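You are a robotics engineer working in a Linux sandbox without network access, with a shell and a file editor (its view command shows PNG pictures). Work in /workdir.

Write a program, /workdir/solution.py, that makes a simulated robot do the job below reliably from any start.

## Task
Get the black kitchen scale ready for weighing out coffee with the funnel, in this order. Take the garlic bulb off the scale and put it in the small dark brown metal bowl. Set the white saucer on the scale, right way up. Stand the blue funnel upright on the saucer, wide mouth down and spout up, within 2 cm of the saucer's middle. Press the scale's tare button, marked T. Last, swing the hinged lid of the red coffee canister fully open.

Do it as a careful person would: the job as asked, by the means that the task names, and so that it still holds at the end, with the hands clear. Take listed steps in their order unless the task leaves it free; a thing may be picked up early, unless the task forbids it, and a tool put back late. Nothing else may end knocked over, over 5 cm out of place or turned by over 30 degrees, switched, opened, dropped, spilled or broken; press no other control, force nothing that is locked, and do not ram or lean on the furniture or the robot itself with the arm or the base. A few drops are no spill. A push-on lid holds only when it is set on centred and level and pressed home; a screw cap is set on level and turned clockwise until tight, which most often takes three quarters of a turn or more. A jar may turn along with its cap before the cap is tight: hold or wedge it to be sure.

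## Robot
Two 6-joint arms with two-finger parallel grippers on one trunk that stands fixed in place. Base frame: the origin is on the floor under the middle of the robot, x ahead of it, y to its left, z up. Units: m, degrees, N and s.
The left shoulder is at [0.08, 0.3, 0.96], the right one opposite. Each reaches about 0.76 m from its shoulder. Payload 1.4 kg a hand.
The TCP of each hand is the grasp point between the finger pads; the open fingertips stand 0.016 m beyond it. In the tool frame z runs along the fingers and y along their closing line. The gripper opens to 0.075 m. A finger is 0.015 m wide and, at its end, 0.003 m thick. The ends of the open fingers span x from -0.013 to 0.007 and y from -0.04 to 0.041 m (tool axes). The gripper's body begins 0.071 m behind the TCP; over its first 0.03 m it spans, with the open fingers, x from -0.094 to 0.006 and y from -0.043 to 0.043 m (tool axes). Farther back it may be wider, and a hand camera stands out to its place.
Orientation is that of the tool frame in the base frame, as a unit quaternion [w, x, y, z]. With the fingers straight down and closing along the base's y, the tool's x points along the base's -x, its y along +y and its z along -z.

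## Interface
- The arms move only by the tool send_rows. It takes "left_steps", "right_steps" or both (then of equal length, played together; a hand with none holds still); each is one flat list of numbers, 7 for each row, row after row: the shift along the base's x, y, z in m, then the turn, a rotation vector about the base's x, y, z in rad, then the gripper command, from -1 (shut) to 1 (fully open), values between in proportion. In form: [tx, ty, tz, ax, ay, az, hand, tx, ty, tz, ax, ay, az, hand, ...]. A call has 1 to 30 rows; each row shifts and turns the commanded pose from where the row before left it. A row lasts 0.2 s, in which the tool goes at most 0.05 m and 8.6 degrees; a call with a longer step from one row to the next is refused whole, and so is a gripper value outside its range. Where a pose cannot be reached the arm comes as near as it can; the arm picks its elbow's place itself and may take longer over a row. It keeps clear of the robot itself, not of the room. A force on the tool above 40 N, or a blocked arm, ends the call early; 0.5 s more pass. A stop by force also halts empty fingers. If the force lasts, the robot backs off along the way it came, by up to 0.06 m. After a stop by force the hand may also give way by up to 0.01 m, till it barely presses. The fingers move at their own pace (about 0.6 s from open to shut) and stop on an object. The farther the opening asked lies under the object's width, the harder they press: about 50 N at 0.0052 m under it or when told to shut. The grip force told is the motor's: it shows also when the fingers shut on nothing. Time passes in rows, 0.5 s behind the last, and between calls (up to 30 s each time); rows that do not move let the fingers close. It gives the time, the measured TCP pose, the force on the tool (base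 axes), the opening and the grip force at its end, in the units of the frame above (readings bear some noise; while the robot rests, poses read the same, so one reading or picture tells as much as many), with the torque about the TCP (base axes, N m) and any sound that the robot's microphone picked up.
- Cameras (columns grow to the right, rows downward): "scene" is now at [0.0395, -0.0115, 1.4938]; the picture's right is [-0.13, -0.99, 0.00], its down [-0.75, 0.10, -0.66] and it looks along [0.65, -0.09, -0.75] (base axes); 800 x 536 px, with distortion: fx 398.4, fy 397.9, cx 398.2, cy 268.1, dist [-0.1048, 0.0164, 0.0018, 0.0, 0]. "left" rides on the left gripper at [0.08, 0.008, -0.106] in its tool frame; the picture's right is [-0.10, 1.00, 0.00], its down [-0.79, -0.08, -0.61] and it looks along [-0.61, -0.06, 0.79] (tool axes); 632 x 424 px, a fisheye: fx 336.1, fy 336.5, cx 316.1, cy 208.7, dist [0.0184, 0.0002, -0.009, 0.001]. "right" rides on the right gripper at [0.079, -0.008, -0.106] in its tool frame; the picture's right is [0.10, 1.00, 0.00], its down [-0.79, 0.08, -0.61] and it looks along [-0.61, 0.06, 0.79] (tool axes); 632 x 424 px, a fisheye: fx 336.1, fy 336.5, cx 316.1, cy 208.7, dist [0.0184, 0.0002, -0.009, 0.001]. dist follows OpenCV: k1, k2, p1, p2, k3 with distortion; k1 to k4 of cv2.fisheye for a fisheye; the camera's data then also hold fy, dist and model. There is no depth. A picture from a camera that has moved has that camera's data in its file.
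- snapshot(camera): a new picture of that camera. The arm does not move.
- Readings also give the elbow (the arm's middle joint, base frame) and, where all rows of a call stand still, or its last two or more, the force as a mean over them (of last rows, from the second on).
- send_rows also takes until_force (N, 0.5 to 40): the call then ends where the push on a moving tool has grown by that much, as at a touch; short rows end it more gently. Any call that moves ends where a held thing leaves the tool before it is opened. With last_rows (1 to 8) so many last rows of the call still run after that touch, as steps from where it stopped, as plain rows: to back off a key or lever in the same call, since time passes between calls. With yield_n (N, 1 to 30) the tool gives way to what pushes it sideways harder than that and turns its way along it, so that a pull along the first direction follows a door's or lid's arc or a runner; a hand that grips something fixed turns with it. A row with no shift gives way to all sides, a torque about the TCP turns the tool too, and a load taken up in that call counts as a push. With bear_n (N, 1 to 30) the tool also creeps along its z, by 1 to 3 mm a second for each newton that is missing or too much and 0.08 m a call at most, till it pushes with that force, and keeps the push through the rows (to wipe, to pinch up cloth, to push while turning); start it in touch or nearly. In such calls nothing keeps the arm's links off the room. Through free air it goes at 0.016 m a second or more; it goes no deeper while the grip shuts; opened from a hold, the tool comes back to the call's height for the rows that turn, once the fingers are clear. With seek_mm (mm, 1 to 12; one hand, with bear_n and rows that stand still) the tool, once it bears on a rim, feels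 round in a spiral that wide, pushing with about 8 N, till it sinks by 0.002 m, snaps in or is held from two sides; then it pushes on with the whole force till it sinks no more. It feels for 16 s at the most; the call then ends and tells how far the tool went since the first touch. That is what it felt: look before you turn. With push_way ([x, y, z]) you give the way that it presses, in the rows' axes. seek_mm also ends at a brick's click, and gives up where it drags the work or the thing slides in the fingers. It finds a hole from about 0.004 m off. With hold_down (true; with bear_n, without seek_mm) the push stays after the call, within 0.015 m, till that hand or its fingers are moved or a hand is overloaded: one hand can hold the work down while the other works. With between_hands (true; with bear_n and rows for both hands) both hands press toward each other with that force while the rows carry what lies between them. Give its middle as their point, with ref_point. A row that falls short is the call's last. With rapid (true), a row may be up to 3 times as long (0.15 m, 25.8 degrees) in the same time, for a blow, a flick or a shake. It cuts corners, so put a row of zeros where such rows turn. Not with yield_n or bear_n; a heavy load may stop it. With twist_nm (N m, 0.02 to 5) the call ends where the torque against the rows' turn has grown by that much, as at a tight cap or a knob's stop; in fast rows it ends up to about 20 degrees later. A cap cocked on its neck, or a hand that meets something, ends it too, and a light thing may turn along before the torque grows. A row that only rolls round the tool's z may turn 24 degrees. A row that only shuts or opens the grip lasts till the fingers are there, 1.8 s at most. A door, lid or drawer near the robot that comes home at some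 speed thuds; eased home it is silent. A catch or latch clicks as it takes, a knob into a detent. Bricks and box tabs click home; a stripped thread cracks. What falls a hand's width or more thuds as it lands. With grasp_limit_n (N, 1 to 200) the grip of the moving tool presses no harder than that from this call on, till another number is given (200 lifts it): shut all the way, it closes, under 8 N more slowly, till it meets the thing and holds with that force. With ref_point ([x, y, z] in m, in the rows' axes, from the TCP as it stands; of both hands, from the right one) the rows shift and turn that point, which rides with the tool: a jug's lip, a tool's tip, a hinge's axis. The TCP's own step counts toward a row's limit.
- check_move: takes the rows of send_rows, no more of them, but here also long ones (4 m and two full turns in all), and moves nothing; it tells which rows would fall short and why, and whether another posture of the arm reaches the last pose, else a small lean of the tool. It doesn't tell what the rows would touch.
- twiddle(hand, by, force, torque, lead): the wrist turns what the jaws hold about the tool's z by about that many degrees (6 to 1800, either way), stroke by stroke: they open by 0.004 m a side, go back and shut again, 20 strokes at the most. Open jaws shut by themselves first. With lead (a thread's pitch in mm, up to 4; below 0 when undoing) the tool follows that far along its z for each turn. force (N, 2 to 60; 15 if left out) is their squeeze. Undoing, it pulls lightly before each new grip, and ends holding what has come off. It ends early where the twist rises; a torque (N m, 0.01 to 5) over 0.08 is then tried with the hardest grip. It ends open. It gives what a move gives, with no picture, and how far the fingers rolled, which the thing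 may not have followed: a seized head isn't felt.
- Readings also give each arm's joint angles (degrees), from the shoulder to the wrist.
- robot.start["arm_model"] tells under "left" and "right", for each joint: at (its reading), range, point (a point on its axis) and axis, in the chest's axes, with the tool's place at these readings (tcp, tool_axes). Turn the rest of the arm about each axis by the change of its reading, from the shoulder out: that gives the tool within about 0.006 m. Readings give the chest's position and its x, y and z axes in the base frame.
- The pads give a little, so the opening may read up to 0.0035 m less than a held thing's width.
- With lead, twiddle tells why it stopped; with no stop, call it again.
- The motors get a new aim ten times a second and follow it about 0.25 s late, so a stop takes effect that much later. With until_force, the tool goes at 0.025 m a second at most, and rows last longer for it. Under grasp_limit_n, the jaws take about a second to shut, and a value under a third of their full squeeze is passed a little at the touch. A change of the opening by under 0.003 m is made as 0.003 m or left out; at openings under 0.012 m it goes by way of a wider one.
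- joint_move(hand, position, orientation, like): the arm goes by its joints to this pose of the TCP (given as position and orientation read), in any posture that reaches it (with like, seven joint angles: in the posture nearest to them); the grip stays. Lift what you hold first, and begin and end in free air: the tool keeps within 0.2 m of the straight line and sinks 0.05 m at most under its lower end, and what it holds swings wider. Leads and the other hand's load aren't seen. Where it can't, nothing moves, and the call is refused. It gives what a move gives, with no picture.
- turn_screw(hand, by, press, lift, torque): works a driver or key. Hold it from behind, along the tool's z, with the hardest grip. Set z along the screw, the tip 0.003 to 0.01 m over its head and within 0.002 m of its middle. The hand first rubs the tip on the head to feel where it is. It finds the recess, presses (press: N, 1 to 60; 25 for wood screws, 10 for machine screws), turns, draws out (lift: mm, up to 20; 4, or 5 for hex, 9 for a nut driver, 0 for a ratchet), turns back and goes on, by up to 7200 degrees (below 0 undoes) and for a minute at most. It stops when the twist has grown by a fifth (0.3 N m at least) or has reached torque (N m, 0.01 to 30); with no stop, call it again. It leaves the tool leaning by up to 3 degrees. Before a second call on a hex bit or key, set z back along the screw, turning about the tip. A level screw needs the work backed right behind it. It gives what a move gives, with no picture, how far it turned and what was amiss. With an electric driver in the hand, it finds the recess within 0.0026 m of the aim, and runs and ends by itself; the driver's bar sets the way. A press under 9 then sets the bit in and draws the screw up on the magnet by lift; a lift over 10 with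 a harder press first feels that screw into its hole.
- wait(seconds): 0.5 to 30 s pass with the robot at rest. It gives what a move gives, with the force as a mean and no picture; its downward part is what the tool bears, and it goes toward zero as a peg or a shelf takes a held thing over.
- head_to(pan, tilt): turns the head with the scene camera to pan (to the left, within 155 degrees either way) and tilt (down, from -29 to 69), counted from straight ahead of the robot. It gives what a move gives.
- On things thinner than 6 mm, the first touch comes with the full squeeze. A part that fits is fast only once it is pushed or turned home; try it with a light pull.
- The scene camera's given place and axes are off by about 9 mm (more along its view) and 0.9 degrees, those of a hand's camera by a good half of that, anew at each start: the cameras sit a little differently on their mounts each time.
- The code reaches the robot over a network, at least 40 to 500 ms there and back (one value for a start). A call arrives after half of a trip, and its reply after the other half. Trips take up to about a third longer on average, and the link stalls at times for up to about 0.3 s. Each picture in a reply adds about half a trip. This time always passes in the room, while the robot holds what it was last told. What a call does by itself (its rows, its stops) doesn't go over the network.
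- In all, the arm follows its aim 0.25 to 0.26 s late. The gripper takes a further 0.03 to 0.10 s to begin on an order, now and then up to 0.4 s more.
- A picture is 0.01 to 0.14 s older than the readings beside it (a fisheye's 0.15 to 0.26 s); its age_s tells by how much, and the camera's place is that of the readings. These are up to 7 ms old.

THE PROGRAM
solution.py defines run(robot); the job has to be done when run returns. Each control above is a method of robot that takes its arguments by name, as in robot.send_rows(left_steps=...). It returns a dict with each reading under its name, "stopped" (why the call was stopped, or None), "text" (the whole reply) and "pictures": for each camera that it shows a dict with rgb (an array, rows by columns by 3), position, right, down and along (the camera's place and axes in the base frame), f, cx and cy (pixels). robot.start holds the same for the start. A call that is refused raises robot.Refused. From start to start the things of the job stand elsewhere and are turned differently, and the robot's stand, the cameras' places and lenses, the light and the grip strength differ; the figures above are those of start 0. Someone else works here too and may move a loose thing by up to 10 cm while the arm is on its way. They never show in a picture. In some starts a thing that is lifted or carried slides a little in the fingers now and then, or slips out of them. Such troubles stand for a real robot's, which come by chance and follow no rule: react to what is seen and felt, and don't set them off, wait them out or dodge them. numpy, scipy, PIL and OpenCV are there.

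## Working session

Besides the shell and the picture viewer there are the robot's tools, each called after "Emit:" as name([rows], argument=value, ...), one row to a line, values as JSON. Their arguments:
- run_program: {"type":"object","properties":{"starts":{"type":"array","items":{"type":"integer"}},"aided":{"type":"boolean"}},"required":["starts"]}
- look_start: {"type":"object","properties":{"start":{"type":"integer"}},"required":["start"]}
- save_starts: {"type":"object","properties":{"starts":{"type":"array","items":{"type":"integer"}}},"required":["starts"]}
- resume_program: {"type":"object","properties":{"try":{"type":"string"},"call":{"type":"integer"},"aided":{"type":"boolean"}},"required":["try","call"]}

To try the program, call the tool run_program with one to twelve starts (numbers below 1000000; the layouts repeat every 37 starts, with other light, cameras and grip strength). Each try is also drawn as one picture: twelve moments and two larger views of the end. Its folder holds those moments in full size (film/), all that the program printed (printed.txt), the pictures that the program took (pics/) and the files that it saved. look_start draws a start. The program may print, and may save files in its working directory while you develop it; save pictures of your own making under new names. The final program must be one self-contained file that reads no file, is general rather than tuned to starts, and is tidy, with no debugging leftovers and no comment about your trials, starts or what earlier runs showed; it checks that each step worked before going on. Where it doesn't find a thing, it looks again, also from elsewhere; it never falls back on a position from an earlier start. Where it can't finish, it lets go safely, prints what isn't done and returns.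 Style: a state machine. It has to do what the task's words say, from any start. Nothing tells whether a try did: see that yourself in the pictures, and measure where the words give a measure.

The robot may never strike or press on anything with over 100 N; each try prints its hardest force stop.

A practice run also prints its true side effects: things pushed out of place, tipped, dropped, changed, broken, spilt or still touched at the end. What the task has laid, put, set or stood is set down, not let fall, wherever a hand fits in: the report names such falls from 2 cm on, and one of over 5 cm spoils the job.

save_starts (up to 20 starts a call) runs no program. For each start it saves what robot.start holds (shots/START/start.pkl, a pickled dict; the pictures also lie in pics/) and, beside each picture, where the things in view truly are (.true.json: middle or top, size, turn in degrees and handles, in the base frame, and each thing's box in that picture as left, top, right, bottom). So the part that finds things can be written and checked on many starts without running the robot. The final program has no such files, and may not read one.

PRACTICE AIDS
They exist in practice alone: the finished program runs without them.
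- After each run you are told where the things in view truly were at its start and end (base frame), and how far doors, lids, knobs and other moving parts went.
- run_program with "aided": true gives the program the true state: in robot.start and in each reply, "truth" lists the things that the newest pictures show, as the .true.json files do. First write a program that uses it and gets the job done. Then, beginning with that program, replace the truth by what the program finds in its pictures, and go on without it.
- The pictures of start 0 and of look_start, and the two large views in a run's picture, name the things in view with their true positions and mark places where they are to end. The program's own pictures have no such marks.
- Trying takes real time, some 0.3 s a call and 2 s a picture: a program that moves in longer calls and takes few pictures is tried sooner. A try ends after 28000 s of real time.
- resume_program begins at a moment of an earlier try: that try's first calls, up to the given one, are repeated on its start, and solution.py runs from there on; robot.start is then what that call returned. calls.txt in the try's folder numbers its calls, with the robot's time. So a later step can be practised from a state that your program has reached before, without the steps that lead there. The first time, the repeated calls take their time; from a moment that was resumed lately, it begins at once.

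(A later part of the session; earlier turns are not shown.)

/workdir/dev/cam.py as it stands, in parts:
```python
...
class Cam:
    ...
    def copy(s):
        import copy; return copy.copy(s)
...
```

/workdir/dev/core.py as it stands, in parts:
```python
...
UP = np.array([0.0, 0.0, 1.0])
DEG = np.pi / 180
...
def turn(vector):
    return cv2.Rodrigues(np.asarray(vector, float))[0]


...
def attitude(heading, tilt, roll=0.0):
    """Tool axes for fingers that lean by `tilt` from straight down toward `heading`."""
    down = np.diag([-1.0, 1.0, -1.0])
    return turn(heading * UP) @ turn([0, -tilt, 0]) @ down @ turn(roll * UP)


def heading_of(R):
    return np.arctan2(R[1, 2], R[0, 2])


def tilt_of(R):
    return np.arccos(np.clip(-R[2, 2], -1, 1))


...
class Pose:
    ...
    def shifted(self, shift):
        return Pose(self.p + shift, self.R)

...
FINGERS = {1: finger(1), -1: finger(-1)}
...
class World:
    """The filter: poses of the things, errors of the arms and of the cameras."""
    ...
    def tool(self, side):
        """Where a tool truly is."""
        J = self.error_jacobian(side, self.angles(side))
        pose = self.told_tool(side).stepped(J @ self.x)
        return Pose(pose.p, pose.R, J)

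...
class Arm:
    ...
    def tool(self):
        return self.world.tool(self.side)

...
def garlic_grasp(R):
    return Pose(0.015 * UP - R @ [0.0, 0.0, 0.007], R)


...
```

```bash
cd /workdir/dev; cat > t50.py <<'E'
from core import *
def room(opening, tilt, spot=0.014, gtilt=None, dx=0):
    R=attitude(0,tilt*DEG)
    pose=garlic_grasp(R).shifted([dx,0,spot])
    worst=-1
    for sign in (1,-1):
        for part in FINGERS[sign]:
            c=part.points[part.hull.simplices]
            pts=np.vstack([c[:,i]+s*(c[:,(i+1)%3]-c[:,i]) for i in range(3) for s in np.linspace(0,1,60)])
            p=pose(pts+[0,sign*opening/2,0])
            p=p[p[:,2]<0.06]
            if len(p)==0: continue
            wall=np.interp(p[:,2],[0,0.027,0.06],[0.0256,0.0419,0.0489])-0.002
            d=np.hypot(p[:,0],p[:,1])-wall
            if d.max()>worst: worst=d.max(); at=p[d.argmax()]
    return -worst*1000, at
for spot in (0.014,0.018,0.022):
  for tilt in (10,16,22,27,32):
    print(spot,tilt,[round(room(o,tilt,spot)[0],1) for o in (0.04,0.045,0.05,0.055,0.06,0.065)], room(0.06,tilt,spot)[1].round(3))
E
python3 t50.py; python3 - <<'E'
import json,glob
d=json.load(open(sorted(glob.glob('/workdir/shots/*/pics/*scene.true.json'))[0]))
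for t in (d if isinstance(d,list) else d.get('things',d)):
    s=json.dumps(t)
    if 'garlic' in s or 'bowl' in s: print(s[:400])
E
grep -h -m1 -i "opening\|width" /workdir/runs/036_start1011/debug.txt | head; head -c 1500 /workdir/runs/036_start1048/debug.txt; cat rp.py
```

```text
0.014 10 [np.float64(9.7), np.float64(8.2), np.float64(6.6), np.float64(4.2), np.float64(1.8), np.float64(-0.7)] [-0.005  0.033  0.019]
0.014 16 [np.float64(10.4), np.float64(8.1), np.float64(5.9), np.float64(3.6), np.float64(1.3), np.float64(-1.0)] [-0.017  0.042  0.06 ]
0.014 22 [np.float64(7.9), np.float64(5.8), np.float64(3.6), np.float64(1.4), np.float64(-0.8), np.float64(-3.0)] [-0.021  0.043  0.06 ]
0.014 27 [np.float64(5.2), np.float64(3.2), np.float64(1.1), np.float64(-1.0), np.float64(-3.1), np.float64(-5.3)] [-0.025  0.043  0.06 ]
0.014 32 [np.float64(1.8), np.float64(-0.2), np.float64(-2.1), np.float64(-4.2), np.float64(-6.2), np.float64(-8.3)] [-0.029  0.044  0.06 ]
0.018 10 [np.float64(12.0), np.float64(10.5), np.float64(8.8), np.float64(6.4), np.float64(4.0), np.float64(1.6)] [-0.012  0.041  0.06 ]
0.018 16 [np.float64(11.9), np.float64(9.6), np.float64(7.3), np.float64(5.0), np.float64(2.7), np.float64(0.3)] [-0.015  0.041  0.06 ]
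0.018 22 [np.float64(9.8), np.float64(7.6), np.float64(5.4), np.float64(3.2), np.float64(0.9), np.float64(-1.4)] [-0.019  0.042  0.06 ]
0.018 27 [np.float64(7.6), np.float64(5.5), np.float64(3.4), np.float64(1.2), np.float64(-0.9), np.float64(-3.2)] [-0.023  0.042  0.06 ]
0.018 32 [np.float64(4.7), np.float64(2.7), np.float64(0.7), np.float64(-1.4), np.float64(-3.5), np.float64(-5.6)] [-0.027  0.043  0.06 ]
0.022 10 [np.float64(14.1), np.float64(12.3), np.float64(9.9), np.float64(7.5), np.float64(5.1), np.float64(2.6)] [-0.011  0.04   0.06 ]
0.022 16 [np.float64(13.3), np.float64(11.0), np.float64(8.7), np.float64(6.3), np.float64(4.0), np.float64(1.6)] [-0.014  0.041  0.06 ]
0.022 22 [np.float64(11.6), np.float64(9.4), np.float64(7.2), np.float64(4.9), np.float64(2.6), np.float64(0.3)] [-0.017  0.041  0.06 ]
0.022 27 [np.float64(9.8), np.float64(7.6), np.float64(5.5), np.float64(3.3), np.float64(1.0), np.float64(-1.2)] [-0.02   0.041  0.06 ]
0.022 32 [np.float64(7.4), np.float64(5.4), np.float64(3.3), np.float64(1.2), np.float64(-1.0), np.float64(-3.2)] [-0.024  0.042  0.06 ]
{"name": "garlic", "centre": [0.637, 0.076, 0.936], "size": [0.048, 0.048, 0.036], "yaw": -56.0, "tilt": 0, "foot_top_z": [0.918, 0.954], "box": [300, 210, 323, 234]}
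{"name": "copper bowl", "centre": [0.524, -0.221, 0.93], "size": [0.1, 0.095, 0.061], "yaw": 85.0, "tilt": 0, "foot_top_z": [0.9, 0.961], "box": [448, 221, 503, 272]}
 #1 t3 l -> (230 300 1050) h0 t22 r0 via1 err [ 4. -1.  1.] 0.9deg lead [-4.  1. -1.] w75.0
 #2 t6 r -> (230 -300 1050) h0 t22 r0 via1 err [ 4. -1.  2.] 0.6deg lead [-4.  1. -2.] w75.0
 #5 look scene  
 #5 search canister True 0.4s  can+
 #5 search scale True 0.5s  sca+
 #5 search saucer True 1.0s  sau+(-9 -10 -1)
 #5 search funnel True 0.4s  fun+(-9 -8 -0)
 #5 search bowl True 0.3s  bow+(-6 -10 -0)
 #5 search garlic True 0.3s  gar+(-5 -10 -0)
== the garlic in the bowl gib False zero False
 #6 look right  can+ sca+ sau+(-6 -10 0) fun+(-5 -9 -0) bow+(-5 -9 -0) lid+0/-0 
 #7 t18 r -> (557 -68 996) h25 t40 r0 via1 err [-0. -2.  5.] 0.6deg lead [ 0.  2. -5.] w75.0
 #9 look right  can+(1 2 0)y0/0 sca+(0 0 -0) sau+(-1 -1 0) fun+(0 -0 -0) gar+(3 -2 0) 
 #10 t23 r -> (571 -61 977) h25 t40 r0  err [-1.  2.  1.] 0.1deg lead [ 1.  0. -6.] w75.0
 #12 look right  can+(1 2 -0)y-0/0 sca+(0 0 -0) sau+(-2 -1 0) fun+(-0 -0 -0) gar+(3 -2 0) 
 #13 t28 r -> (585 -54 958) h25 t40 r0  err [-1.  1. -1.] 0.2deg lead [ 2. -1. -4.] w75.0
 #15 look right  can+(1 2 -0)y0/0 sca+(0 0 -0) sau+(-2 -1 0) fun+(-0 -0 -0) 
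 #16 look scene  can+(0 2 -0)y0/0 sca+(0 0 -0) sau+(-2 0 -0) lid+0/-0 
 #17 t33 r -> (601 -44 939) h25 t40 r0  err [2. 1. 1.] 0.3deg lead [ 0. -2. -6.] w75.0
 #18 t35 r -> (601 -44 939) h25 t40 r0  err [ 2.  1. -2.] 0.2deg lead [-2. -3. -3.] w75.0
 #19 t36 r -> (601 -44 939) h25 t40 r0  err [ 1.  0. -2.] 0.4deg lead [-3. -3. -1.] w75.0
 #20 t37 r -> (601 -44 939) h25 t40 r0  err [ 1.  1. -2.] import pickle,glob,sys,copy
from core import *
from viz import *
np.set_printoptions(precision=2,suppress=True,linewidth=170)
class Run:
    def __init__(s,run):
        s.dir=sorted(glob.glob('/workdir/runs/'+run+'*'))[0]; s.log,s.snaps=pickle.load(open(s.dir+'/log.pkl','rb'))
    def pic(s,n):
        c,a,r=s.log[n]; return Picture(a['camera'],r['pictures'][a['camera']])
    def at(s,n):
        w=World(s.log[0][2]); x,P,pl,r=s.snaps[n]; w.x,w.P,w.places,w.readings=x.copy(),P.copy(),dict(pl),r
        w.pictured_at={k:w.angles(k) for k in SIDES}
        return w,s.pic(n)
def detail(w,pic,name):
    for t in w.traces(pic,{name})[name]:
        off,found=pic.find_edges(t.part.cue,t.pixels,t.normals,5)
        print(' ',t.part.cue,len(off),'sig',t.sigma.mean().round(2),' '.join('%.1f'%o if f else '-' for o,f in zip(off[::2],found[::2])))
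```

```bash
cd /workdir/dev; cat >> t50.py <<'E'
print()
for spot in (0.014,0.018):
 for dx in (0.004,0.008,0.012):
  for tilt in (16,22,27,32,37):
    print(spot,dx,tilt,[float(round(room(o,tilt,spot,dx=dx)[0],1)) for o in (0.045,0.05,0.055,0.06,0.065)], room(0.06,tilt,spot,dx=dx)[1].round(3))
E
python3 t50.py | tail -31; cat > t51.py <<'E'
import glob,pickle,numpy as np,re
from core import *
for d in sorted(glob.glob('/workdir/runs/0[23]*')):
    try: log,snaps=pickle.load(open(d+'/log.pkl','rb'))
    except Exception as e: continue
    prev=None
    for n,(c,a,r) in enumerate(log):
        if c=='send_rows' and a.get('grasp_limit_n')==200 and 'right_steps' in a and prev is not None and 0.025<prev<0.06:
            g=(a['right_steps'][6]+1)/2*0.075
            if abs(g-prev-0.012)<0.001:
                q=r['right_orientation']; R=Rotation.from_quat([*q[1:],q[0]]).as_matrix()
                print(d[-14:],n,'held %.1f'%(prev*1000),'asked %.1f got %.1f'%(g*1000,r['right_grip_width']*1000),'force',r['right_gripper_force'],'tilt %.0f'%(tilt_of(R)/DEG), np.round(r['right_position'],3))
        if isinstance(r,dict) and 'right_grip_width' in r: prev=r['right_grip_width']
E
timeout 550 python3 t51.py | tail -70
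```

```text
0.014 0.004 16 [9.0, 6.7, 4.4, 1.9, -0.6] [0.    0.033 0.019]
0.014 0.004 22 [7.7, 5.4, 3.2, 0.9, -1.5] [-0.017  0.043  0.06 ]
0.014 0.004 27 [5.4, 3.2, 1.0, -1.2, -3.5] [-0.021  0.043  0.06 ]
0.014 0.004 32 [2.2, 0.2, -2.0, -4.1, -6.3] [-0.025  0.044  0.06 ]
0.014 0.004 37 [-1.4, -3.4, -5.4, -7.4, -9.5] [-0.03   0.045  0.06 ]
0.014 0.008 16 [5.9, 4.4, 2.8, 0.5, -1.8] [0.015 0.033 0.022]
0.014 0.008 22 [7.3, 5.1, 2.9, 0.7, -1.6] [0.016 0.033 0.022]
0.014 0.008 27 [7.3, 5.0, 2.7, 0.4, -1.9] [-0.017  0.043  0.06 ]
0.014 0.008 32 [4.4, 2.2, 0.0, -2.2, -4.5] [-0.021  0.044  0.06 ]
0.014 0.008 37 [1.0, -1.1, -3.2, -5.3, -7.5] [-0.026  0.045  0.06 ]
0.014 0.012 16 [2.6, 1.2, -0.3, -1.9, -3.5] [0.037 0.031 0.059]
0.014 0.012 22 [5.0, 3.0, 0.9, -1.2, -3.4] [0.02  0.033 0.022]
0.014 0.012 27 [5.1, 3.1, 1.0, -1.1, -3.2] [0.02  0.033 0.023]
0.014 0.012 32 [5.2, 3.2, 1.2, -0.9, -3.0] [0.021 0.033 0.024]
0.014 0.012 37 [3.2, 1.0, -1.2, -3.5, -5.7] [-0.022  0.045  0.06 ]
0.018 0.004 16 [10.8, 8.7, 6.3, 3.9, 1.5] [-0.011  0.041  0.06 ]
0.018 0.004 22 [9.4, 7.1, 4.8, 2.5, 0.1] [-0.015  0.042  0.06 ]
0.018 0.004 27 [7.6, 5.3, 3.1, 0.8, -1.5] [-0.019  0.042  0.06 ]
0.018 0.004 32 [5.0, 2.9, 0.7, -1.5, -3.7] [-0.023  0.043  0.06 ]
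0.018 0.004 37 [2.0, -0.0, -2.1, -4.2, -6.4] [-0.027  0.043  0.06 ]
0.018 0.008 16 [7.6, 6.1, 4.5, 2.8, 0.7] [0.031 0.031 0.06 ]
0.018 0.008 22 [9.7, 7.5, 5.3, 3.1, 0.8] [0.016 0.033 0.026]
0.018 0.008 27 [9.3, 7.0, 4.6, 2.3, -0.1] [-0.015  0.042  0.06 ]
0.018 0.008 32 [7.0, 4.8, 2.6, 0.3, -2.0] [-0.019  0.043  0.06 ]
0.018 0.008 37 [4.3, 2.1, -0.0, -2.3, -4.5] [-0.023  0.043  0.06 ]
0.018 0.012 16 [4.4, 2.9, 1.4, -0.2, -1.9] [0.035 0.031 0.06 ]
0.018 0.012 22 [7.4, 5.4, 3.3, 1.2, -1.0] [0.02  0.033 0.026]
0.018 0.012 27 [7.5, 5.5, 3.4, 1.3, -0.8] [0.02  0.033 0.027]
0.018 0.012 32 [7.3, 5.3, 3.3, 1.2, -0.9] [0.021 0.033 0.028]
0.018 0.012 37 [6.2, 4.0, 1.8, -0.5, -2.8] [-0.019  0.043  0.06 ]
uns/021_start1 39 held 46.1 asked 58.1 got 57.6 force 0.1 tilt 21 [ 0.503 -0.311  0.937]
uns/022_start1 39 held 46.1 asked 58.1 got 57.6 force 0.1 tilt 21 [ 0.503 -0.311  0.937]
uns/023_start0 91 held 47.0 asked 59.0 got 58.9 force 0.1 tilt 22 [ 0.522 -0.223  0.942]
uns/023_start2 58 held 45.4 asked 57.4 got 57.0 force 0.1 tilt 25 [ 0.451 -0.264  0.945]
uns/023_start7 48 held 44.6 asked 56.6 got 54.2 force 0.0 tilt 22 [ 0.37  -0.189  0.936]
ns/024_start15 44 held 45.0 asked 57.0 got 56.8 force 0.0 tilt 27 [ 0.44  -0.279  0.95 ]
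ns/024_start19 101 held 46.0 asked 58.0 got 57.7 force 0.1 tilt 22 [ 0.514 -0.176  0.944]
ns/024_start22 47 held 45.1 asked 57.1 got 56.7 force 0.0 tilt 25 [ 0.453 -0.231  0.945]
ns/024_start23 62 held 47.7 asked 59.7 got 58.5 force 0.1 tilt 25 [ 0.519 -0.262  0.948]
ns/024_start29 93 held 45.0 asked 57.0 got 56.3 force 0.1 tilt 20 [ 0.449 -0.171  0.937]
uns/024_start3 59 held 43.3 asked 55.3 got 54.6 force 0.1 tilt 24 [ 0.459 -0.216  0.943]
uns/024_start7 53 held 44.4 asked 56.4 got 54.2 force 0.0 tilt 21 [ 0.371 -0.189  0.935]
uns/024_start8 45 held 47.2 asked 59.2 got 56.0 force 0.0 tilt 27 [ 0.364 -0.133  0.947]
ns/025_start42 45 held 45.4 asked 57.4 got 55.6 force 0.1 tilt 25 [ 0.454 -0.242  0.943]
ns/025_start43 48 held 45.4 asked 57.4 got 56.1 force 0.0 tilt 27 [ 0.46  -0.259  0.951]
ns/025_start46 42 held 47.1 asked 59.1 got 59.0 force 0.0 tilt 20 [ 0.494 -0.304  0.938]
ns/025_start47 46 held 46.0 asked 58.0 got 58.0 force 0.1 tilt 23 [ 0.459 -0.117  0.941]
ns/025_start48 46 held 44.5 asked 56.5 got 56.3 force 0.1 tilt 23 [ 0.484 -0.274  0.942]
ns/025_start49 44 held 44.6 asked 56.6 got 55.8 force 0.0 tilt 22 [ 0.529 -0.272  0.943]
ns/025_start50 46 held 45.5 asked 57.5 got 55.2 force 0.0 tilt 21 [ 0.448 -0.259  0.938]
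ns/025_start51 58 held 45.1 asked 57.1 got 55.3 force 0.1 tilt 21 [ 0.462 -0.099  0.94 ]
ns/025_start56 85 held 46.1 asked 58.1 got 57.1 force 0.1 tilt 22 [ 0.517 -0.176  0.941]
ns/025_start71 46 held 44.5 asked 56.5 got 56.6 force 0.1 tilt 26 [ 0.545 -0.212  0.95 ]
uns/026_start6 124 held 45.7 asked 57.7 got 56.8 force 0.1 tilt 28 [ 0.461 -0.259  0.95 ]
uns/026_start9 83 held 46.0 asked 58.0 got 58.0 force 0.2 tilt 19 [ 0.495 -0.301  0.938]
ns/027_start16 41 held 47.1 asked 59.1 got 57.9 force 0.0 tilt 19 [ 0.44  -0.318  0.934]
ns/027_start17 41 held 45.3 asked 57.3 got 56.4 force 0.0 tilt 22 [ 0.461 -0.299  0.938]
ns/027_start18 46 held 47.5 asked 59.5 got 59.4 force 0.0 tilt 19 [ 0.457 -0.262  0.938]
ns/027_start20 38 held 46.5 asked 58.5 got 58.6 force 0.1 tilt 25 [ 0.418 -0.234  0.944]
ns/027_start21 89 held 45.5 asked 57.5 got 55.7 force 0.1 tilt 23 [ 0.456 -0.317  0.94 ]
ns/027_start24 48 held 40.0 asked 52.0 got 51.8 force 0.1 tilt 20 [ 0.477 -0.214  0.939]
ns/027_start25 44 held 46.5 asked 58.5 got 58.2 force 0.2 tilt 22 [ 0.45  -0.29   0.938]
ns/027_start26 87 held 43.5 asked 55.5 got 55.4 force 0.1 tilt 21 [ 0.49  -0.326  0.94 ]
ns/027_start28 49 held 46.4 asked 58.4 got 56.9 force 0.0 tilt 25 [ 0.447 -0.244  0.946]
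ns/028_start28 44 held 45.0 asked 57.0 got 56.9 force 0.0 tilt 26 [ 0.444 -0.244  0.949]
ns/028_start30 49 held 47.0 asked 59.0 got 57.0 force 0.0 tilt 23 [ 0.478 -0.177  0.942]
ns/028_start31 78 held 44.0 asked 56.0 got 56.0 force 0.0 tilt 21 [ 0.466 -0.268  0.94 ]
ns/028_start32 43 held 44.4 asked 56.4 got 56.4 force 0.1 tilt 28 [ 0.507 -0.182  0.955]
ns/028_start33 49 held 46.5 asked 58.5 got 58.5 force 0.0 tilt 22 [ 0.482 -0.217  0.941]
ns/028_start36 49 held 45.0 asked 57.0 got 57.0 force 0.1 tilt 23 [ 0.46  -0.264  0.938]
uns/028_start4 48 held 46.2 asked 58.2 got 56.5 force 0.0 tilt 21 [ 0.5   -0.19   0.938]
ns/029_start31 78 held 44.0 asked 56.0 got 56.0 force 0.0 tilt 21 [ 0.466 -0.268  0.94 ]
ns/030_start31 78 held 44.0 asked 56.0 got 56.0 force 0.0 tilt 21 [ 0.466 -0.268  0.94 ]
s/031_start103 85 held 46.0 asked 58.0 got 57.9 force 0.1 tilt 20 [ 0.449 -0.17   0.941]
s/031_start109 71 held 46.9 asked 58.9 got 58.8 force 0.1 tilt 25 [ 0.499 -0.178  0.946]
s/031_start115 38 held 46.4 asked 58.4 got 58.4 force 0.0 tilt 20 [ 0.5   -0.192  0.94 ]
s/031_start125 65 held 45.7 asked 57.7 got 56.8 force 0.0 tilt 22 [ 0.575 -0.212  0.939]
s/031_start133 42 held 46.2 asked 58.2 got 57.0 force 0.1 tilt 25 [ 0.45  -0.233  0.948]
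ns/031_start30 61 held 45.6 asked 57.6 got 57.5 force 0.1 tilt 23 [ 0.541 -0.154  0.946]
ns/031_start31 78 held 41.7 asked 53.7 got 53.5 force 0.1 tilt 22 [ 0.464 -0.36   0.941]
ns/031_start32 43 held 45.0 asked 57.0 got 57.0 force 0.1 tilt 29 [ 0.506 -0.185  0.956]
uns/032_start1 44 held 46.1 asked 58.1 got 58.0 force 0.0 tilt 21 [ 0.504 -0.314  0.939]
ns/032_start10 78 held 42.5 asked 54.5 got 54.6 force 0.0 tilt 23 [ 0.459 -0.118  0.94 ]
ns/032_start11 87 held 51.9 asked 63.9 got 62.9 force 0.0 tilt 24 [ 0.486 -0.275  0.946]
ns/032_start12 43 held 44.4 asked 56.4 got 56.4 force 0.1 tilt 22 [ 0.53  -0.272  0.944]
s/032_start125 43 held 46.1 asked 58.1 got 56.4 force 0.0 tilt 22 [ 0.507 -0.179  0.941]
ns/032_start13 46 held 45.9 asked 57.9 got 56.8 force 0.0 tilt 21 [ 0.449 -0.257  0.938]
ns/032_start14 45 held 43.8 asked 55.8 got 56.0 force 0.0 tilt 23 [ 0.507 -0.179  0.94 ]
ns/032_start34 42 held 46.4 asked 58.4 got 58.5 force 0.0 tilt 27 [ 0.55  -0.214  0.949]
/035_start1011 37 held 44.8 asked 56.8 got 56.7 force 0.1 tilt 22 [ 0.532 -0.273  0.944]
/036_start1011 41 held 44.3 asked 56.3 got 56.4 force 0.0 tilt 22 [ 0.531 -0.273  0.944]
/036_start1024 46 held 46.8 asked 58.8 got 58.1 force 0.1 tilt 22 [ 0.449 -0.289  0.94 ]
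/036_start1025 42 held 46.7 asked 58.7 got 58.3 force 0.0 tilt 21 [ 0.49  -0.328  0.941]
/036_start1048 43 held 45.4 asked 57.4 got 54.3 force 0.0 tilt 23 [ 0.532 -0.272  0.94 ]
/036_start1055 89 held 45.9 asked 57.9 got 55.4 force 0.1 tilt 22 [ 0.513 -0.177  0.942]
/036_start1070 44 held 38.2 asked 50.2 got 50.2 force 0.0 tilt 27 [ 0.549 -0.211  0.956]
```

```bash
cd /workdir/dev; cat > t51.py <<'E'
import glob,pickle,numpy as np,re
from core import *
for d in sorted(glob.glob('/workdir/runs/0[23]*')):
    try: log,snaps=pickle.load(open(d+'/log.pkl','rb'))
    except Exception as e: continue
    prev=None
    for n,(c,a,r) in enumerate(log):
        if c=='send_rows' and a.get('grasp_limit_n')==200 and 'right_steps' in a and prev is not None and 0.025<prev<0.06:
            g=(a['right_steps'][6]+1)/2*0.075
            if abs(g-prev-0.012)<0.001:
                s=''
                ks=[k for k in snaps if k<=n]; k=max(ks)
                x,P,pl,rr=snaps[k]
                w=World(log[0][2]); w.x,w.P,w.places,w.readings=x.copy(),P.copy(),dict(pl),{**rr,**r}
                t=w.tool('right'); b=w.pose('bowl')
                loc=(t.p-b.p)@turn(heading_of(t.R)*UP)
                print(d[-14:],n,'held %.1f'%(prev*1000),'asked %.1f'%(g*1000),[round(log[n+i][2].get('right_grip_width',0)*1000,1) for i in range(0,3)],'tilt %.0f'%(tilt_of(t.R)/DEG),(loc*1000).round(), re.sub(r'\s+',' ',r['text'])[:0])
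        if isinstance(r,dict) and 'right_grip_width' in r: prev=r['right_grip_width']
E
timeout 550 python3 t51.py | tail -70
```

```text
uns/021_start1 39 held 46.1 asked 58.1 [57.6, 58.0, 58.0] tilt 23 [-3.  2. 39.] 
uns/022_start1 39 held 46.1 asked 58.1 [57.6, 58.0, 58.0] tilt 23 [-3.  2. 39.] 
uns/023_start0 91 held 47.0 asked 59.0 [58.9, 59.0, 59.0] tilt 22 [-2. -1. 42.] 
uns/023_start2 58 held 45.4 asked 57.4 [57.0, 57.2, 57.2] tilt 22 [-1.  1. 40.] 
uns/023_start7 48 held 44.6 asked 56.6 [54.2, 56.6, 56.6] tilt 23 [ 1. -1. 37.] 
ns/024_start15 44 held 45.0 asked 57.0 [56.8, 57.0, 57.0] tilt 22 [-2. -0. 42.] 
ns/024_start19 101 held 46.0 asked 58.0 [57.7, 58.0, 58.0] tilt 22 [-4.  1. 43.] 
ns/024_start22 47 held 45.1 asked 57.1 [56.7, 57.0, 57.0] tilt 22 [-2.  1. 41.] 
ns/024_start23 62 held 47.7 asked 59.7 [58.5, 59.6, 59.6] tilt 23 [-3.  0. 44.] 
ns/024_start29 93 held 45.0 asked 57.0 [56.3, 57.0, 57.0] tilt 22 [-2. -1. 39.] 
uns/024_start3 59 held 43.3 asked 55.3 [54.6, 55.2, 55.2] tilt 22 [-2.  1. 40.] 
uns/024_start7 53 held 44.4 asked 56.4 [54.2, 56.4, 56.4] tilt 23 [ 2. -1. 36.] 
uns/024_start8 45 held 47.2 asked 59.2 [56.0, 59.2, 59.2] tilt 23 [ 0.  1. 40.] 
ns/025_start42 45 held 45.4 asked 57.4 [55.6, 57.3, 57.3] tilt 23 [-1.  0. 40.] 
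ns/025_start43 48 held 45.4 asked 57.4 [56.1, 57.3, 57.3] tilt 22 [-4.  0. 41.] 
ns/025_start46 42 held 47.1 asked 59.1 [59.0, 59.2, 59.2] tilt 23 [-2. -0. 43.] 
ns/025_start47 46 held 46.0 asked 58.0 [58.0, 58.0, 58.0] tilt 22 [-2.  0. 41.] 
ns/025_start48 46 held 44.5 asked 56.5 [56.3, 56.6, 56.6] tilt 22 [-2. -1. 41.] 
ns/025_start49 44 held 44.6 asked 56.6 [55.8, 56.8, 56.8] tilt 22 [-5.  0. 43.] 
ns/025_start50 46 held 45.5 asked 57.5 [55.2, 57.5, 57.5] tilt 23 [-3. -0. 41.] 
ns/025_start51 58 held 45.1 asked 57.1 [55.3, 57.1, 57.1] tilt 22 [-2.  0. 40.] 
ns/025_start56 85 held 46.1 asked 58.1 [57.1, 58.0, 58.0] tilt 22 [-1. -0. 42.] 
ns/025_start71 46 held 44.5 asked 56.5 [56.6, 56.6, 56.6] tilt 22 [-5.  1. 42.] 
uns/026_start6 124 held 45.7 asked 57.7 [56.8, 57.7, 57.7] tilt 23 [-1.  0. 39.] 
uns/026_start9 83 held 46.0 asked 58.0 [58.0, 58.0, 58.0] tilt 22 [-0.  1. 42.] 
ns/027_start16 41 held 47.1 asked 59.1 [57.9, 59.2, 59.2] tilt 23 [-1. -0. 40.] 
ns/027_start17 41 held 45.3 asked 57.3 [56.4, 57.3, 57.3] tilt 23 [-0.  1. 40.] 
ns/027_start18 46 held 47.5 asked 59.5 [59.4, 59.4, 59.4] tilt 22 [-2.  1. 42.] 
ns/027_start20 38 held 46.5 asked 58.5 [58.6, 58.6, 58.6] tilt 23 [-1.  0. 39.] 
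ns/027_start21 89 held 45.5 asked 57.5 [55.7, 57.7, 57.7] tilt 23 [-0. -1. 40.] 
ns/027_start24 48 held 40.0 asked 52.0 [51.8, 51.8, 51.8] tilt 22 [-3.  2. 41.] 
ns/027_start25 44 held 46.5 asked 58.5 [58.2, 58.5, 58.5] tilt 23 [-1. -1. 39.] 
ns/027_start26 87 held 43.5 asked 55.5 [55.4, 55.4, 55.4] tilt 22 [-3.  1. 43.] 
ns/027_start28 49 held 46.4 asked 58.4 [56.9, 58.3, 58.3] tilt 22 [-1.  0. 38.] 
ns/028_start28 44 held 45.0 asked 57.0 [56.9, 56.9, 56.9] tilt 23 [-3.  0. 41.] 
ns/028_start30 49 held 47.0 asked 59.0 [57.0, 59.1, 59.1] tilt 23 [-1.  0. 42.] 
ns/028_start31 78 held 44.0 asked 56.0 [56.0, 56.0, 56.0] tilt 22 [-2.  1. 41.] 
ns/028_start32 43 held 44.4 asked 56.4 [56.4, 56.4, 56.4] tilt 22 [-3.  1. 42.] 
ns/028_start33 49 held 46.5 asked 58.5 [58.5, 58.5, 58.5] tilt 22 [-2.  0. 41.] 
ns/028_start36 49 held 45.0 asked 57.0 [57.0, 57.0, 57.0] tilt 23 [-1. -0. 38.] 
uns/028_start4 48 held 46.2 asked 58.2 [56.5, 58.3, 58.3] tilt 23 [-1.  0. 40.] 
ns/029_start31 78 held 44.0 asked 56.0 [56.0, 56.0, 56.0] tilt 22 [-2.  1. 41.] 
ns/030_start31 78 held 44.0 asked 56.0 [56.0, 56.0, 56.0] tilt 22 [-2.  1. 41.] 
s/031_start103 85 held 46.0 asked 58.0 [57.9, 57.9, 57.9] tilt 22 [-3.  0. 43.] 
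s/031_start109 71 held 46.9 asked 58.9 [58.8, 58.8, 58.8] tilt 23 [-1. -0. 43.] 
s/031_start115 38 held 46.4 asked 58.4 [58.4, 58.4, 58.4] tilt 22 [-2. -0. 43.] 
s/031_start125 65 held 45.7 asked 57.7 [56.8, 57.6, 57.6] tilt 22 [-2.  1. 40.] 
s/031_start133 42 held 46.2 asked 58.2 [57.0, 58.2, 58.2] tilt 23 [-5.  0. 43.] 
ns/031_start30 61 held 45.6 asked 57.6 [57.5, 57.5, 57.5] tilt 23 [-5.  1. 45.] 
ns/031_start31 78 held 41.7 asked 53.7 [53.5, 53.5, 53.5] tilt 22 [-2.  0. 43.] 
ns/031_start32 43 held 45.0 asked 57.0 [57.0, 57.0, 57.0] tilt 23 [-4. -1. 43.] 
uns/032_start1 44 held 46.1 asked 58.1 [58.0, 58.0, 58.0] tilt 23 [-1. -1. 41.] 
ns/032_start10 78 held 42.5 asked 54.5 [54.6, 54.6, 54.6] tilt 23 [-3.  0. 40.] 
ns/032_start11 87 held 51.9 asked 63.9 [62.9, 63.8, 63.8] tilt 23 [-0. -2. 44.] 
ns/032_start12 43 held 44.4 asked 56.4 [56.4, 56.4, 56.4] tilt 22 [-4.  0. 43.] 
s/032_start125 43 held 46.1 asked 58.1 [56.4, 58.0, 58.0] tilt 23 [-2.  0. 42.] 
ns/032_start13 46 held 45.9 asked 57.9 [56.8, 58.1, 58.1] tilt 23 [-2.  0. 41.] 
ns/032_start14 45 held 43.8 asked 55.8 [56.0, 56.0, 56.0] tilt 23 [-2. -1. 41.] 
ns/032_start34 42 held 46.4 asked 58.4 [58.5, 58.5, 58.5] tilt 23 [-0. -1. 40.] 
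/035_start1011 37 held 44.8 asked 56.8 [56.7, 56.7, 56.7] tilt 22 [-1.  0. 43.] 
/036_start1011 41 held 44.3 asked 56.3 [56.4, 56.4, 56.4] tilt 22 [-2. -0. 43.] 
/036_start1024 46 held 46.8 asked 58.8 [58.1, 58.8, 58.8] tilt 23 [-2.  0. 41.] 
/036_start1025 42 held 46.7 asked 58.7 [58.3, 58.7, 58.7] tilt 23 [-4. -1. 44.] 
/036_start1048 43 held 45.4 asked 57.4 [54.3, 57.4, 57.4] tilt 23 [-2.  1. 40.] 
/036_start1055 89 held 45.9 asked 57.9 [55.4, 58.1, 58.1] tilt 22 [-5.  1. 42.] 
/036_start1070 44 held 38.2 asked 50.2 [50.2, 50.2, 50.2] tilt 23 [-1.  1. 46.] 
```

```bash
cd /workdir; cat > solution.py <<'E'
def run(robot):
    r = robot.start
    print(r["text"][:1500])
    r = robot.wait(seconds=0.5)
    print({k: r[k] for k in ("right_grip_width", "right_gripper_force", "right_position")})
    g = 2 * (r["right_grip_width"] - 0.004) / 0.075 - 1
    r = robot.send_rows(right_steps=[0, 0, 0, 0, 0, 0, g] * 2)
    print({k: r[k] for k in ("right_grip_width", "right_gripper_force", "right_position", "clock")})
    r = robot.send_rows(right_steps=[0, 0, 0.01, 0, 0, 0, g] * 7)
    print({k: r[k] for k in ("right_grip_width", "right_gripper_force", "right_position", "clock")})
    robot.snapshot(camera="right")
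E
```

```text
(no output)
```

Emit:
resume_program(try="037_start1034", call=82)

```text
start 1034: the program ran to its end; ended at 113 s after 4 calls; force stops 0; side effects: none; picture: runs/038_start1034/film.png
truly, at the start (base frame, m): garlic middle [0.535, 0.025, 0.936], turned 75.0 degrees; copper bowl middle [0.499, -0.178, 0.93], turned 78.0 degrees; saucer middle [0.534, 0.232, 0.911], turned 177.0 degrees; kitchen scale pan top [0.598, 0.05, 0.918], turned -90.0 degrees; funnel middle [0.643, -0.175, 0.962], turned -90.0 degrees; kitchen scale tare button middle [0.494, -0.005, 0.919], slid to -0.0 (shut 0.0, open 0.002); coffee canister lid middle [0.658, 0.25, 0.989], turned to -0.0 degrees (shut 0.0, open 105.0); silicone pot grip middle [0.35, -0.492, 1.051], turned -90.0 degrees; coffee canister middle [0.66, 0.25, 0.942], turned -90.0 degrees; kitchen scale middle [0.58, 0.05, 0.909], turned -90.0 degrees; matches box middle [0.68, -0.29, 0.915], turned -90.0 degrees; printed tea towel middle [0.35, -0.682, 0.968], its own corners [[0.34, -0.624, 0.824], [0.345, -0.733, 0.823], [0.353, -0.736, 0.862], [0.359, -0.625, 0.859]], 6% lying open; front right gas knob middle [0.56, 0.6, 0.919], turned to 0.0 degrees (shut 0.0, open 180.0); utensil unit top drawer middle [0.644, -0.165, 0.719], slid to 0.0 (shut 0.0, open 0.43); oven door middle [0.408, -0.697, 0.888], turned to -0.0 degrees (shut 0.0, open 88.0); back right gas knob middle [0.56, 0.663, 0.919], turned to 0.0 degrees (shut 0.0, open 180.0)
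truly, at the end (base frame, m): garlic middle [0.498, -0.177, 0.923], turned 45.0 degrees; copper bowl middle [0.499, -0.177, 0.93], turned 82.0 degrees; saucer middle [0.534, 0.232, 0.911], turned 177.0 degrees; kitchen scale pan top [0.598, 0.05, 0.918], turned -90.0 degrees; funnel middle [0.643, -0.175, 0.962], turned -90.0 degrees; kitchen scale tare button middle [0.494, -0.005, 0.919], slid to -0.0 (shut 0.0, open 0.002); coffee canister lid middle [0.658, 0.25, 0.989], turned to -0.0 degrees (shut 0.0, open 105.0); matches box middle [0.68, -0.29, 0.915], turned -90.0 degrees; kitchen scale middle [0.58, 0.05, 0.909], turned -90.0 degrees; utensil unit top drawer middle [0.644, -0.165, 0.719], slid to 0.0 (shut 0.0, open 0.43); strainer middle [0.6, -0.373, 1.291], turned -90.0 degrees; wooden spoon middle [0.847, -0.148, 1.05], turned -162.0 degrees; silicone pot grip middle [0.35, -0.492, 1.051], turned -90.0 degrees; oven function knob middle [0.391, -0.527, 1.18], turned to 0.0 degrees (shut 0.0, open 120.0); spoon crock middle [0.895, -0.15, 0.975], turned -90.0 degrees; wooden spatula middle [0.894, -0.086, 1.073], turned -154.0 degrees
truly, parts that move: kitchen scale tare button slides from 0 (shut) to 2 (open) mm: -0 at the start, -0 to -0 on the way, -0 at the end; coffee canister lid turns from 0 (shut) to 105 (open) degrees: -0 at the start, -0 to -0 on the way, -0 at the end; front right gas knob turns from 0 (shut) to 180 (open) degrees: 0 at the start, 0 to 0 on the way, 0 at the end; utensil unit top drawer slides from 0 (shut) to 430 (open) mm: 0 at the start, 0 to 0 on the way, 0 at the end; oven door turns from 0 (shut) to 88 (open) degrees: -0 at the start, -0 to -0 on the way, -0 at the end; back right gas knob turns from 0 (shut) to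 180 (open) degrees: 0 at the start, 0 to 0 on the way, 0 at the end; utensil unit second drawer slides from 0 (shut) to 430 (open) mm: 0 at the start, 0 to 0 on the way, 0 at the end; oven function knob turns from 0 (shut) to 120 (open) degrees: 0 at the start, 0 to 0 on the way, 0 at the end
clock: 108.4
left_position: [0.2315, 0.2996, 1.0497]
left_orientation: [0.192, -0.001, 0.981, 0.002]
left_ft_force: [0.0, 0.0, -0.1]
left_mean force: [-0.29, -0.29, -0.26]
left_torque: [0.0, -0.01, 0.0]
left_grip_width: 0.075
left_gripper_force: 0.0
left_joint angles: [0.3, -29.5, 0.0, 110.1, 77.3, 90.3, 0.4]
left_elbow: [-0.05, 0.301, 1.19]
right_position: [0.498, -0.1764, 0.9405]
right_orientation: [0.204, -0.109, 0.972, 0.04]
right_ft_force: [2.4, 1.2, 0.7]
right_mean force: [1.97, 1.17, 1.27]
right_torque: [-0.01, 0.12, -0.02]
right_grip_width: 0.0555
right_gripper_force: 0.2
right_joint angles: [15.2, 28.5, 0.0, 78.5, 49.1, 89.0, 2.5]
right_elbow: [0.2012, -0.2619, 1.192]
right joints allow a turn about the tool's z of: [120.0, -120.0]
chest position: [-0.0, 0.0002, 0.9602]
chest axes: [[1.0, 0.0, 0.0], [0.0, 1.0, 0.0], [0.0, 0.0, 1.0]]
head pan, tilt: [0.1, 50.0]
{'right_grip_width': 0.0555, 'right_gripper_force': 0.0, 'right_position': [0.498, -0.1764, 0.9405]}
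{'right_grip_width': 0.0515, 'right_gripper_force': 0.1, 'right_position': [0.4976, -0.1776, 0.9388], 'clock': 110.7}
{'right_grip_width': 0.0515, 'right_gripper_force': 0.1, 'right_position': [0.4976, -0.1777, 1.013], 'clock': 112.8}
```

```bash
cd /workdir; cp dev/core.py solution.py; ls runs | tail -2
```

```text
037_start1036
038_start1034
```

```bash
cd /workdir/dev; cat > t51.py <<'E'
import glob,pickle,numpy as np,re
from core import *
for d in sorted(glob.glob('/workdir/runs/0[23]*')):
    try: log,snaps=pickle.load(open(d+'/log.pkl','rb'))
    except Exception as e: continue
    prev=None
    for n,(c,a,r) in enumerate(log):
        if c=='send_rows' and a.get('grasp_limit_n')==200 and 'right_steps' in a and prev is not None and 0.025<prev<0.06:
            g=(a['right_steps'][6]+1)/2*0.075
            if abs(g-prev-0.012)<0.001:
                print(d[-9:],'%.1f'%(g*1000),'%.1f'%((g-r['right_grip_width'])*1000),'%.1fs'%(r['clock']-log[n-1][2]['clock']), end=' | ')
        if isinstance(r,dict) and 'right_grip_width' in r: prev=r['right_grip_width']
E
timeout 550 python3 t51.py | fold -w 200; ls ../runs/038_start1034/pics
```

```text
103_right.json
103_right.pngTraceback (most recent call last):
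  File "/workdir/dev/t51.py", line 11, in <module>
    print(d[-9:],'%.1f'%(g*1000),'%.1f'%((g-r['right_grip_width'])*1000),'%.1fs'%(r['clock']-log[n-1][2]['clock']), end=' | ')
                                                                                             ~~~~~~~~~~~^^^^^^^^^
KeyError: 'clock'
```

```bash
cd /workdir/dev; sed -i "s/r\['clock'\]-log\[n-1\]\[2\]\['clock'\]/r['clock']-next(log[k][2]['clock'] for k in range(n-1,0,-1) if 'clock' in log[k][2])/" t51.py; timeout 550 python3 t51.py | fold -w 200
```

```text
21_start1 58.1 0.5 2.8s | 22_start1 58.1 0.5 2.8s | 23_start0 59.0 0.1 1.2s | 23_start2 57.4 0.4 1.2s | 23_start7 56.6 2.4 1.3s | 4_start15 57.0 0.2 1.3s | 4_start19 58.0 0.3 1.4s | 4_start22 57.1 0.4
 1.4s | 4_start23 59.7 1.2 1.3s | 4_start29 57.0 0.7 1.2s | 24_start3 55.3 0.7 1.2s | 24_start7 56.4 2.2 1.3s | 24_start8 59.2 3.2 1.7s | 5_start42 57.4 1.8 1.2s | 5_start43 57.4 1.3 1.3s | 5_start46 
59.1 0.1 1.2s | 5_start47 58.0 -0.0 1.2s | 5_start48 56.5 0.2 1.3s | 5_start49 56.6 0.8 1.3s | 5_start50 57.5 2.3 1.4s | 5_start51 57.1 1.8 2.4s | 5_start56 58.1 1.0 1.7s | 5_start71 56.5 -0.1 1.4s | 
26_start6 57.7 0.9 1.7s | 26_start9 58.0 -0.0 1.2s | 7_start16 59.1 1.2 1.3s | 7_start17 57.3 0.9 1.2s | 7_start18 59.5 0.1 1.6s | 7_start20 58.5 -0.1 1.2s | 7_start21 57.5 1.8 1.3s | 7_start24 52.0 0
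.2 1.1s | 7_start25 58.5 0.3 1.3s | 7_start26 55.5 0.1 1.3s | 7_start28 58.4 1.5 1.1s | 8_start28 57.0 0.1 1.2s | 8_start30 59.0 2.0 1.2s | 8_start31 56.0 -0.0 1.1s | 8_start32 56.4 0.0 1.4s | 8_start
33 58.5 -0.0 1.4s | 8_start36 57.0 -0.0 1.2s | 28_start4 58.2 1.7 1.1s | 9_start31 56.0 -0.0 1.1s | 0_start31 56.0 -0.0 1.1s | _start103 58.0 0.1 1.4s | _start109 58.9 0.1 1.2s | _start115 58.4 -0.0 1
.1s | _start125 57.7 0.9 1.8s | _start133 58.2 1.2 1.2s | 1_start30 57.6 0.1 1.2s | 1_start31 53.7 0.2 1.1s | 1_start32 57.0 -0.0 1.4s | 32_start1 58.1 0.1 1.5s | 2_start10 54.5 -0.1 1.2s | 2_start11 
63.9 1.0 1.2s | 2_start12 56.4 0.0 1.3s | _start125 58.1 1.7 2.3s | 2_start13 57.9 1.1 1.3s | 2_start14 55.8 -0.2 1.2s | 2_start34 58.4 -0.1 1.3s | start1011 56.8 0.1 1.3s | start1011 56.3 -0.1 1.3s |
 start1024 58.8 0.7 1.6s | start1025 58.7 0.4 1.0s | start1048 57.4 3.1 1.9s | start1055 57.9 2.5 2.2s | start1070 50.2 0.0 1.3s | 
```

```bash
cd /workdir/dev; cat > t51.py <<'E'
import glob,pickle,numpy as np,re
from core import *
rows=[];oth=[]
for d in sorted(glob.glob('/workdir/runs/0[23]*')):
    try: log,snaps=pickle.load(open(d+'/log.pkl','rb'))
    except Exception as e: continue
    prev=None
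    for n,(c,a,r) in enumerate(log):
        if c=='send_rows' and a.get('grasp_limit_n')==200 and 'right_steps' in a and prev is not None:
            g=(a['right_steps'][6]+1)/2*0.075
            p=prev['right_grip_width']
            if abs(g-p-0.012)<0.001:
                (rows if p>0.025 else oth).append([(g-r['right_grip_width'])*1000,*(1000*(np.array(r['right_position'])-prev['right_position'])),r['right_gripper_force']])
        if isinstance(r,dict) and 'right_grip_width' in r: prev=r
np.set_printoptions(precision=1,suppress=True,linewidth=200)
rows=np.array(rows); print(rows[np.argsort(rows[:,0])][::2].T); print(np.sort(np.array(oth)[:,0]))
E
timeout 550 python3 t51.py
```

```text
[[-0.2 -0.1 -0.1 -0.  -0.  -0.  -0.  -0.   0.   0.1  0.1  0.1  0.1  0.1  0.1  0.2  0.2  0.3  0.4  0.5  0.7  0.7  0.9  0.9  1.   1.2  1.2  1.5  1.7  1.8  2.   2.3  2.5  3.2]
 [ 2.5  2.8  0.1 -0.1  0.2  2.8  1.2  0.2  0.1  0.1  0.1  1.2  3.   3.  -0.1 -0.1  0.4  2.7  0.2  1.8  0.   2.1  1.9  3.   1.8  2.4  0.6  1.2  2.5  2.4  1.7  1.5  1.   0.9]
 [ 0.8 -0.1  0.3  0.1  0.1  0.1  0.5  0.1  0.1  0.1  0.   0.2  0.2 -0.5  0.2  0.5 -0.2  0.8 -0.1  0.6  0.5  0.   0.6 -0.4 -1.1  1.   0.1 -0.4  1.9 -1.1  1.  -0.2  0.9  1.6]
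 [ 2.6  3.   0.  -0.1  0.   2.   1.   0.   0.   0.   0.1  1.9  2.5  2.9 -0.7 -0.1  0.5  1.7  0.1  0.8  0.2  1.5  1.3  3.6  3.2  3.4  0.9  0.6  1.9  1.9  1.8  2.   1.4  1.7]
 [ 0.   0.1  0.   0.1  0.   0.1  0.   0.   0.1  0.1  0.1  0.1  0.   0.   0.1  0.   0.1  0.2  0.   0.1  0.1  0.1  0.1  0.   0.   0.1  0.1  0.   0.   0.1  0.   0.   0.1  0. ]]
[-0.2 -0.2 -0.2 -0.2 -0.2 -0.1 -0.1 -0.1 -0.1 -0.1 -0.1 -0.1 -0.1 -0.1 -0.1 -0.  -0.  -0.  -0.  -0.  -0.  -0.  -0.   0.   0.   0.   0.   0.   0.   0.   0.   0.   0.   0.   0.   0.   0.   0.   0.
  0.   0.   0.   0.   0.   0.   0.   0.   0.   0.   0.1  0.1  0.1  0.1  0.1  0.1  0.1  0.1  0.1  0.1  0.2  0.2  0.2  0.2  0.2  0.2  0.2  0.2  0.2  0.3]
```

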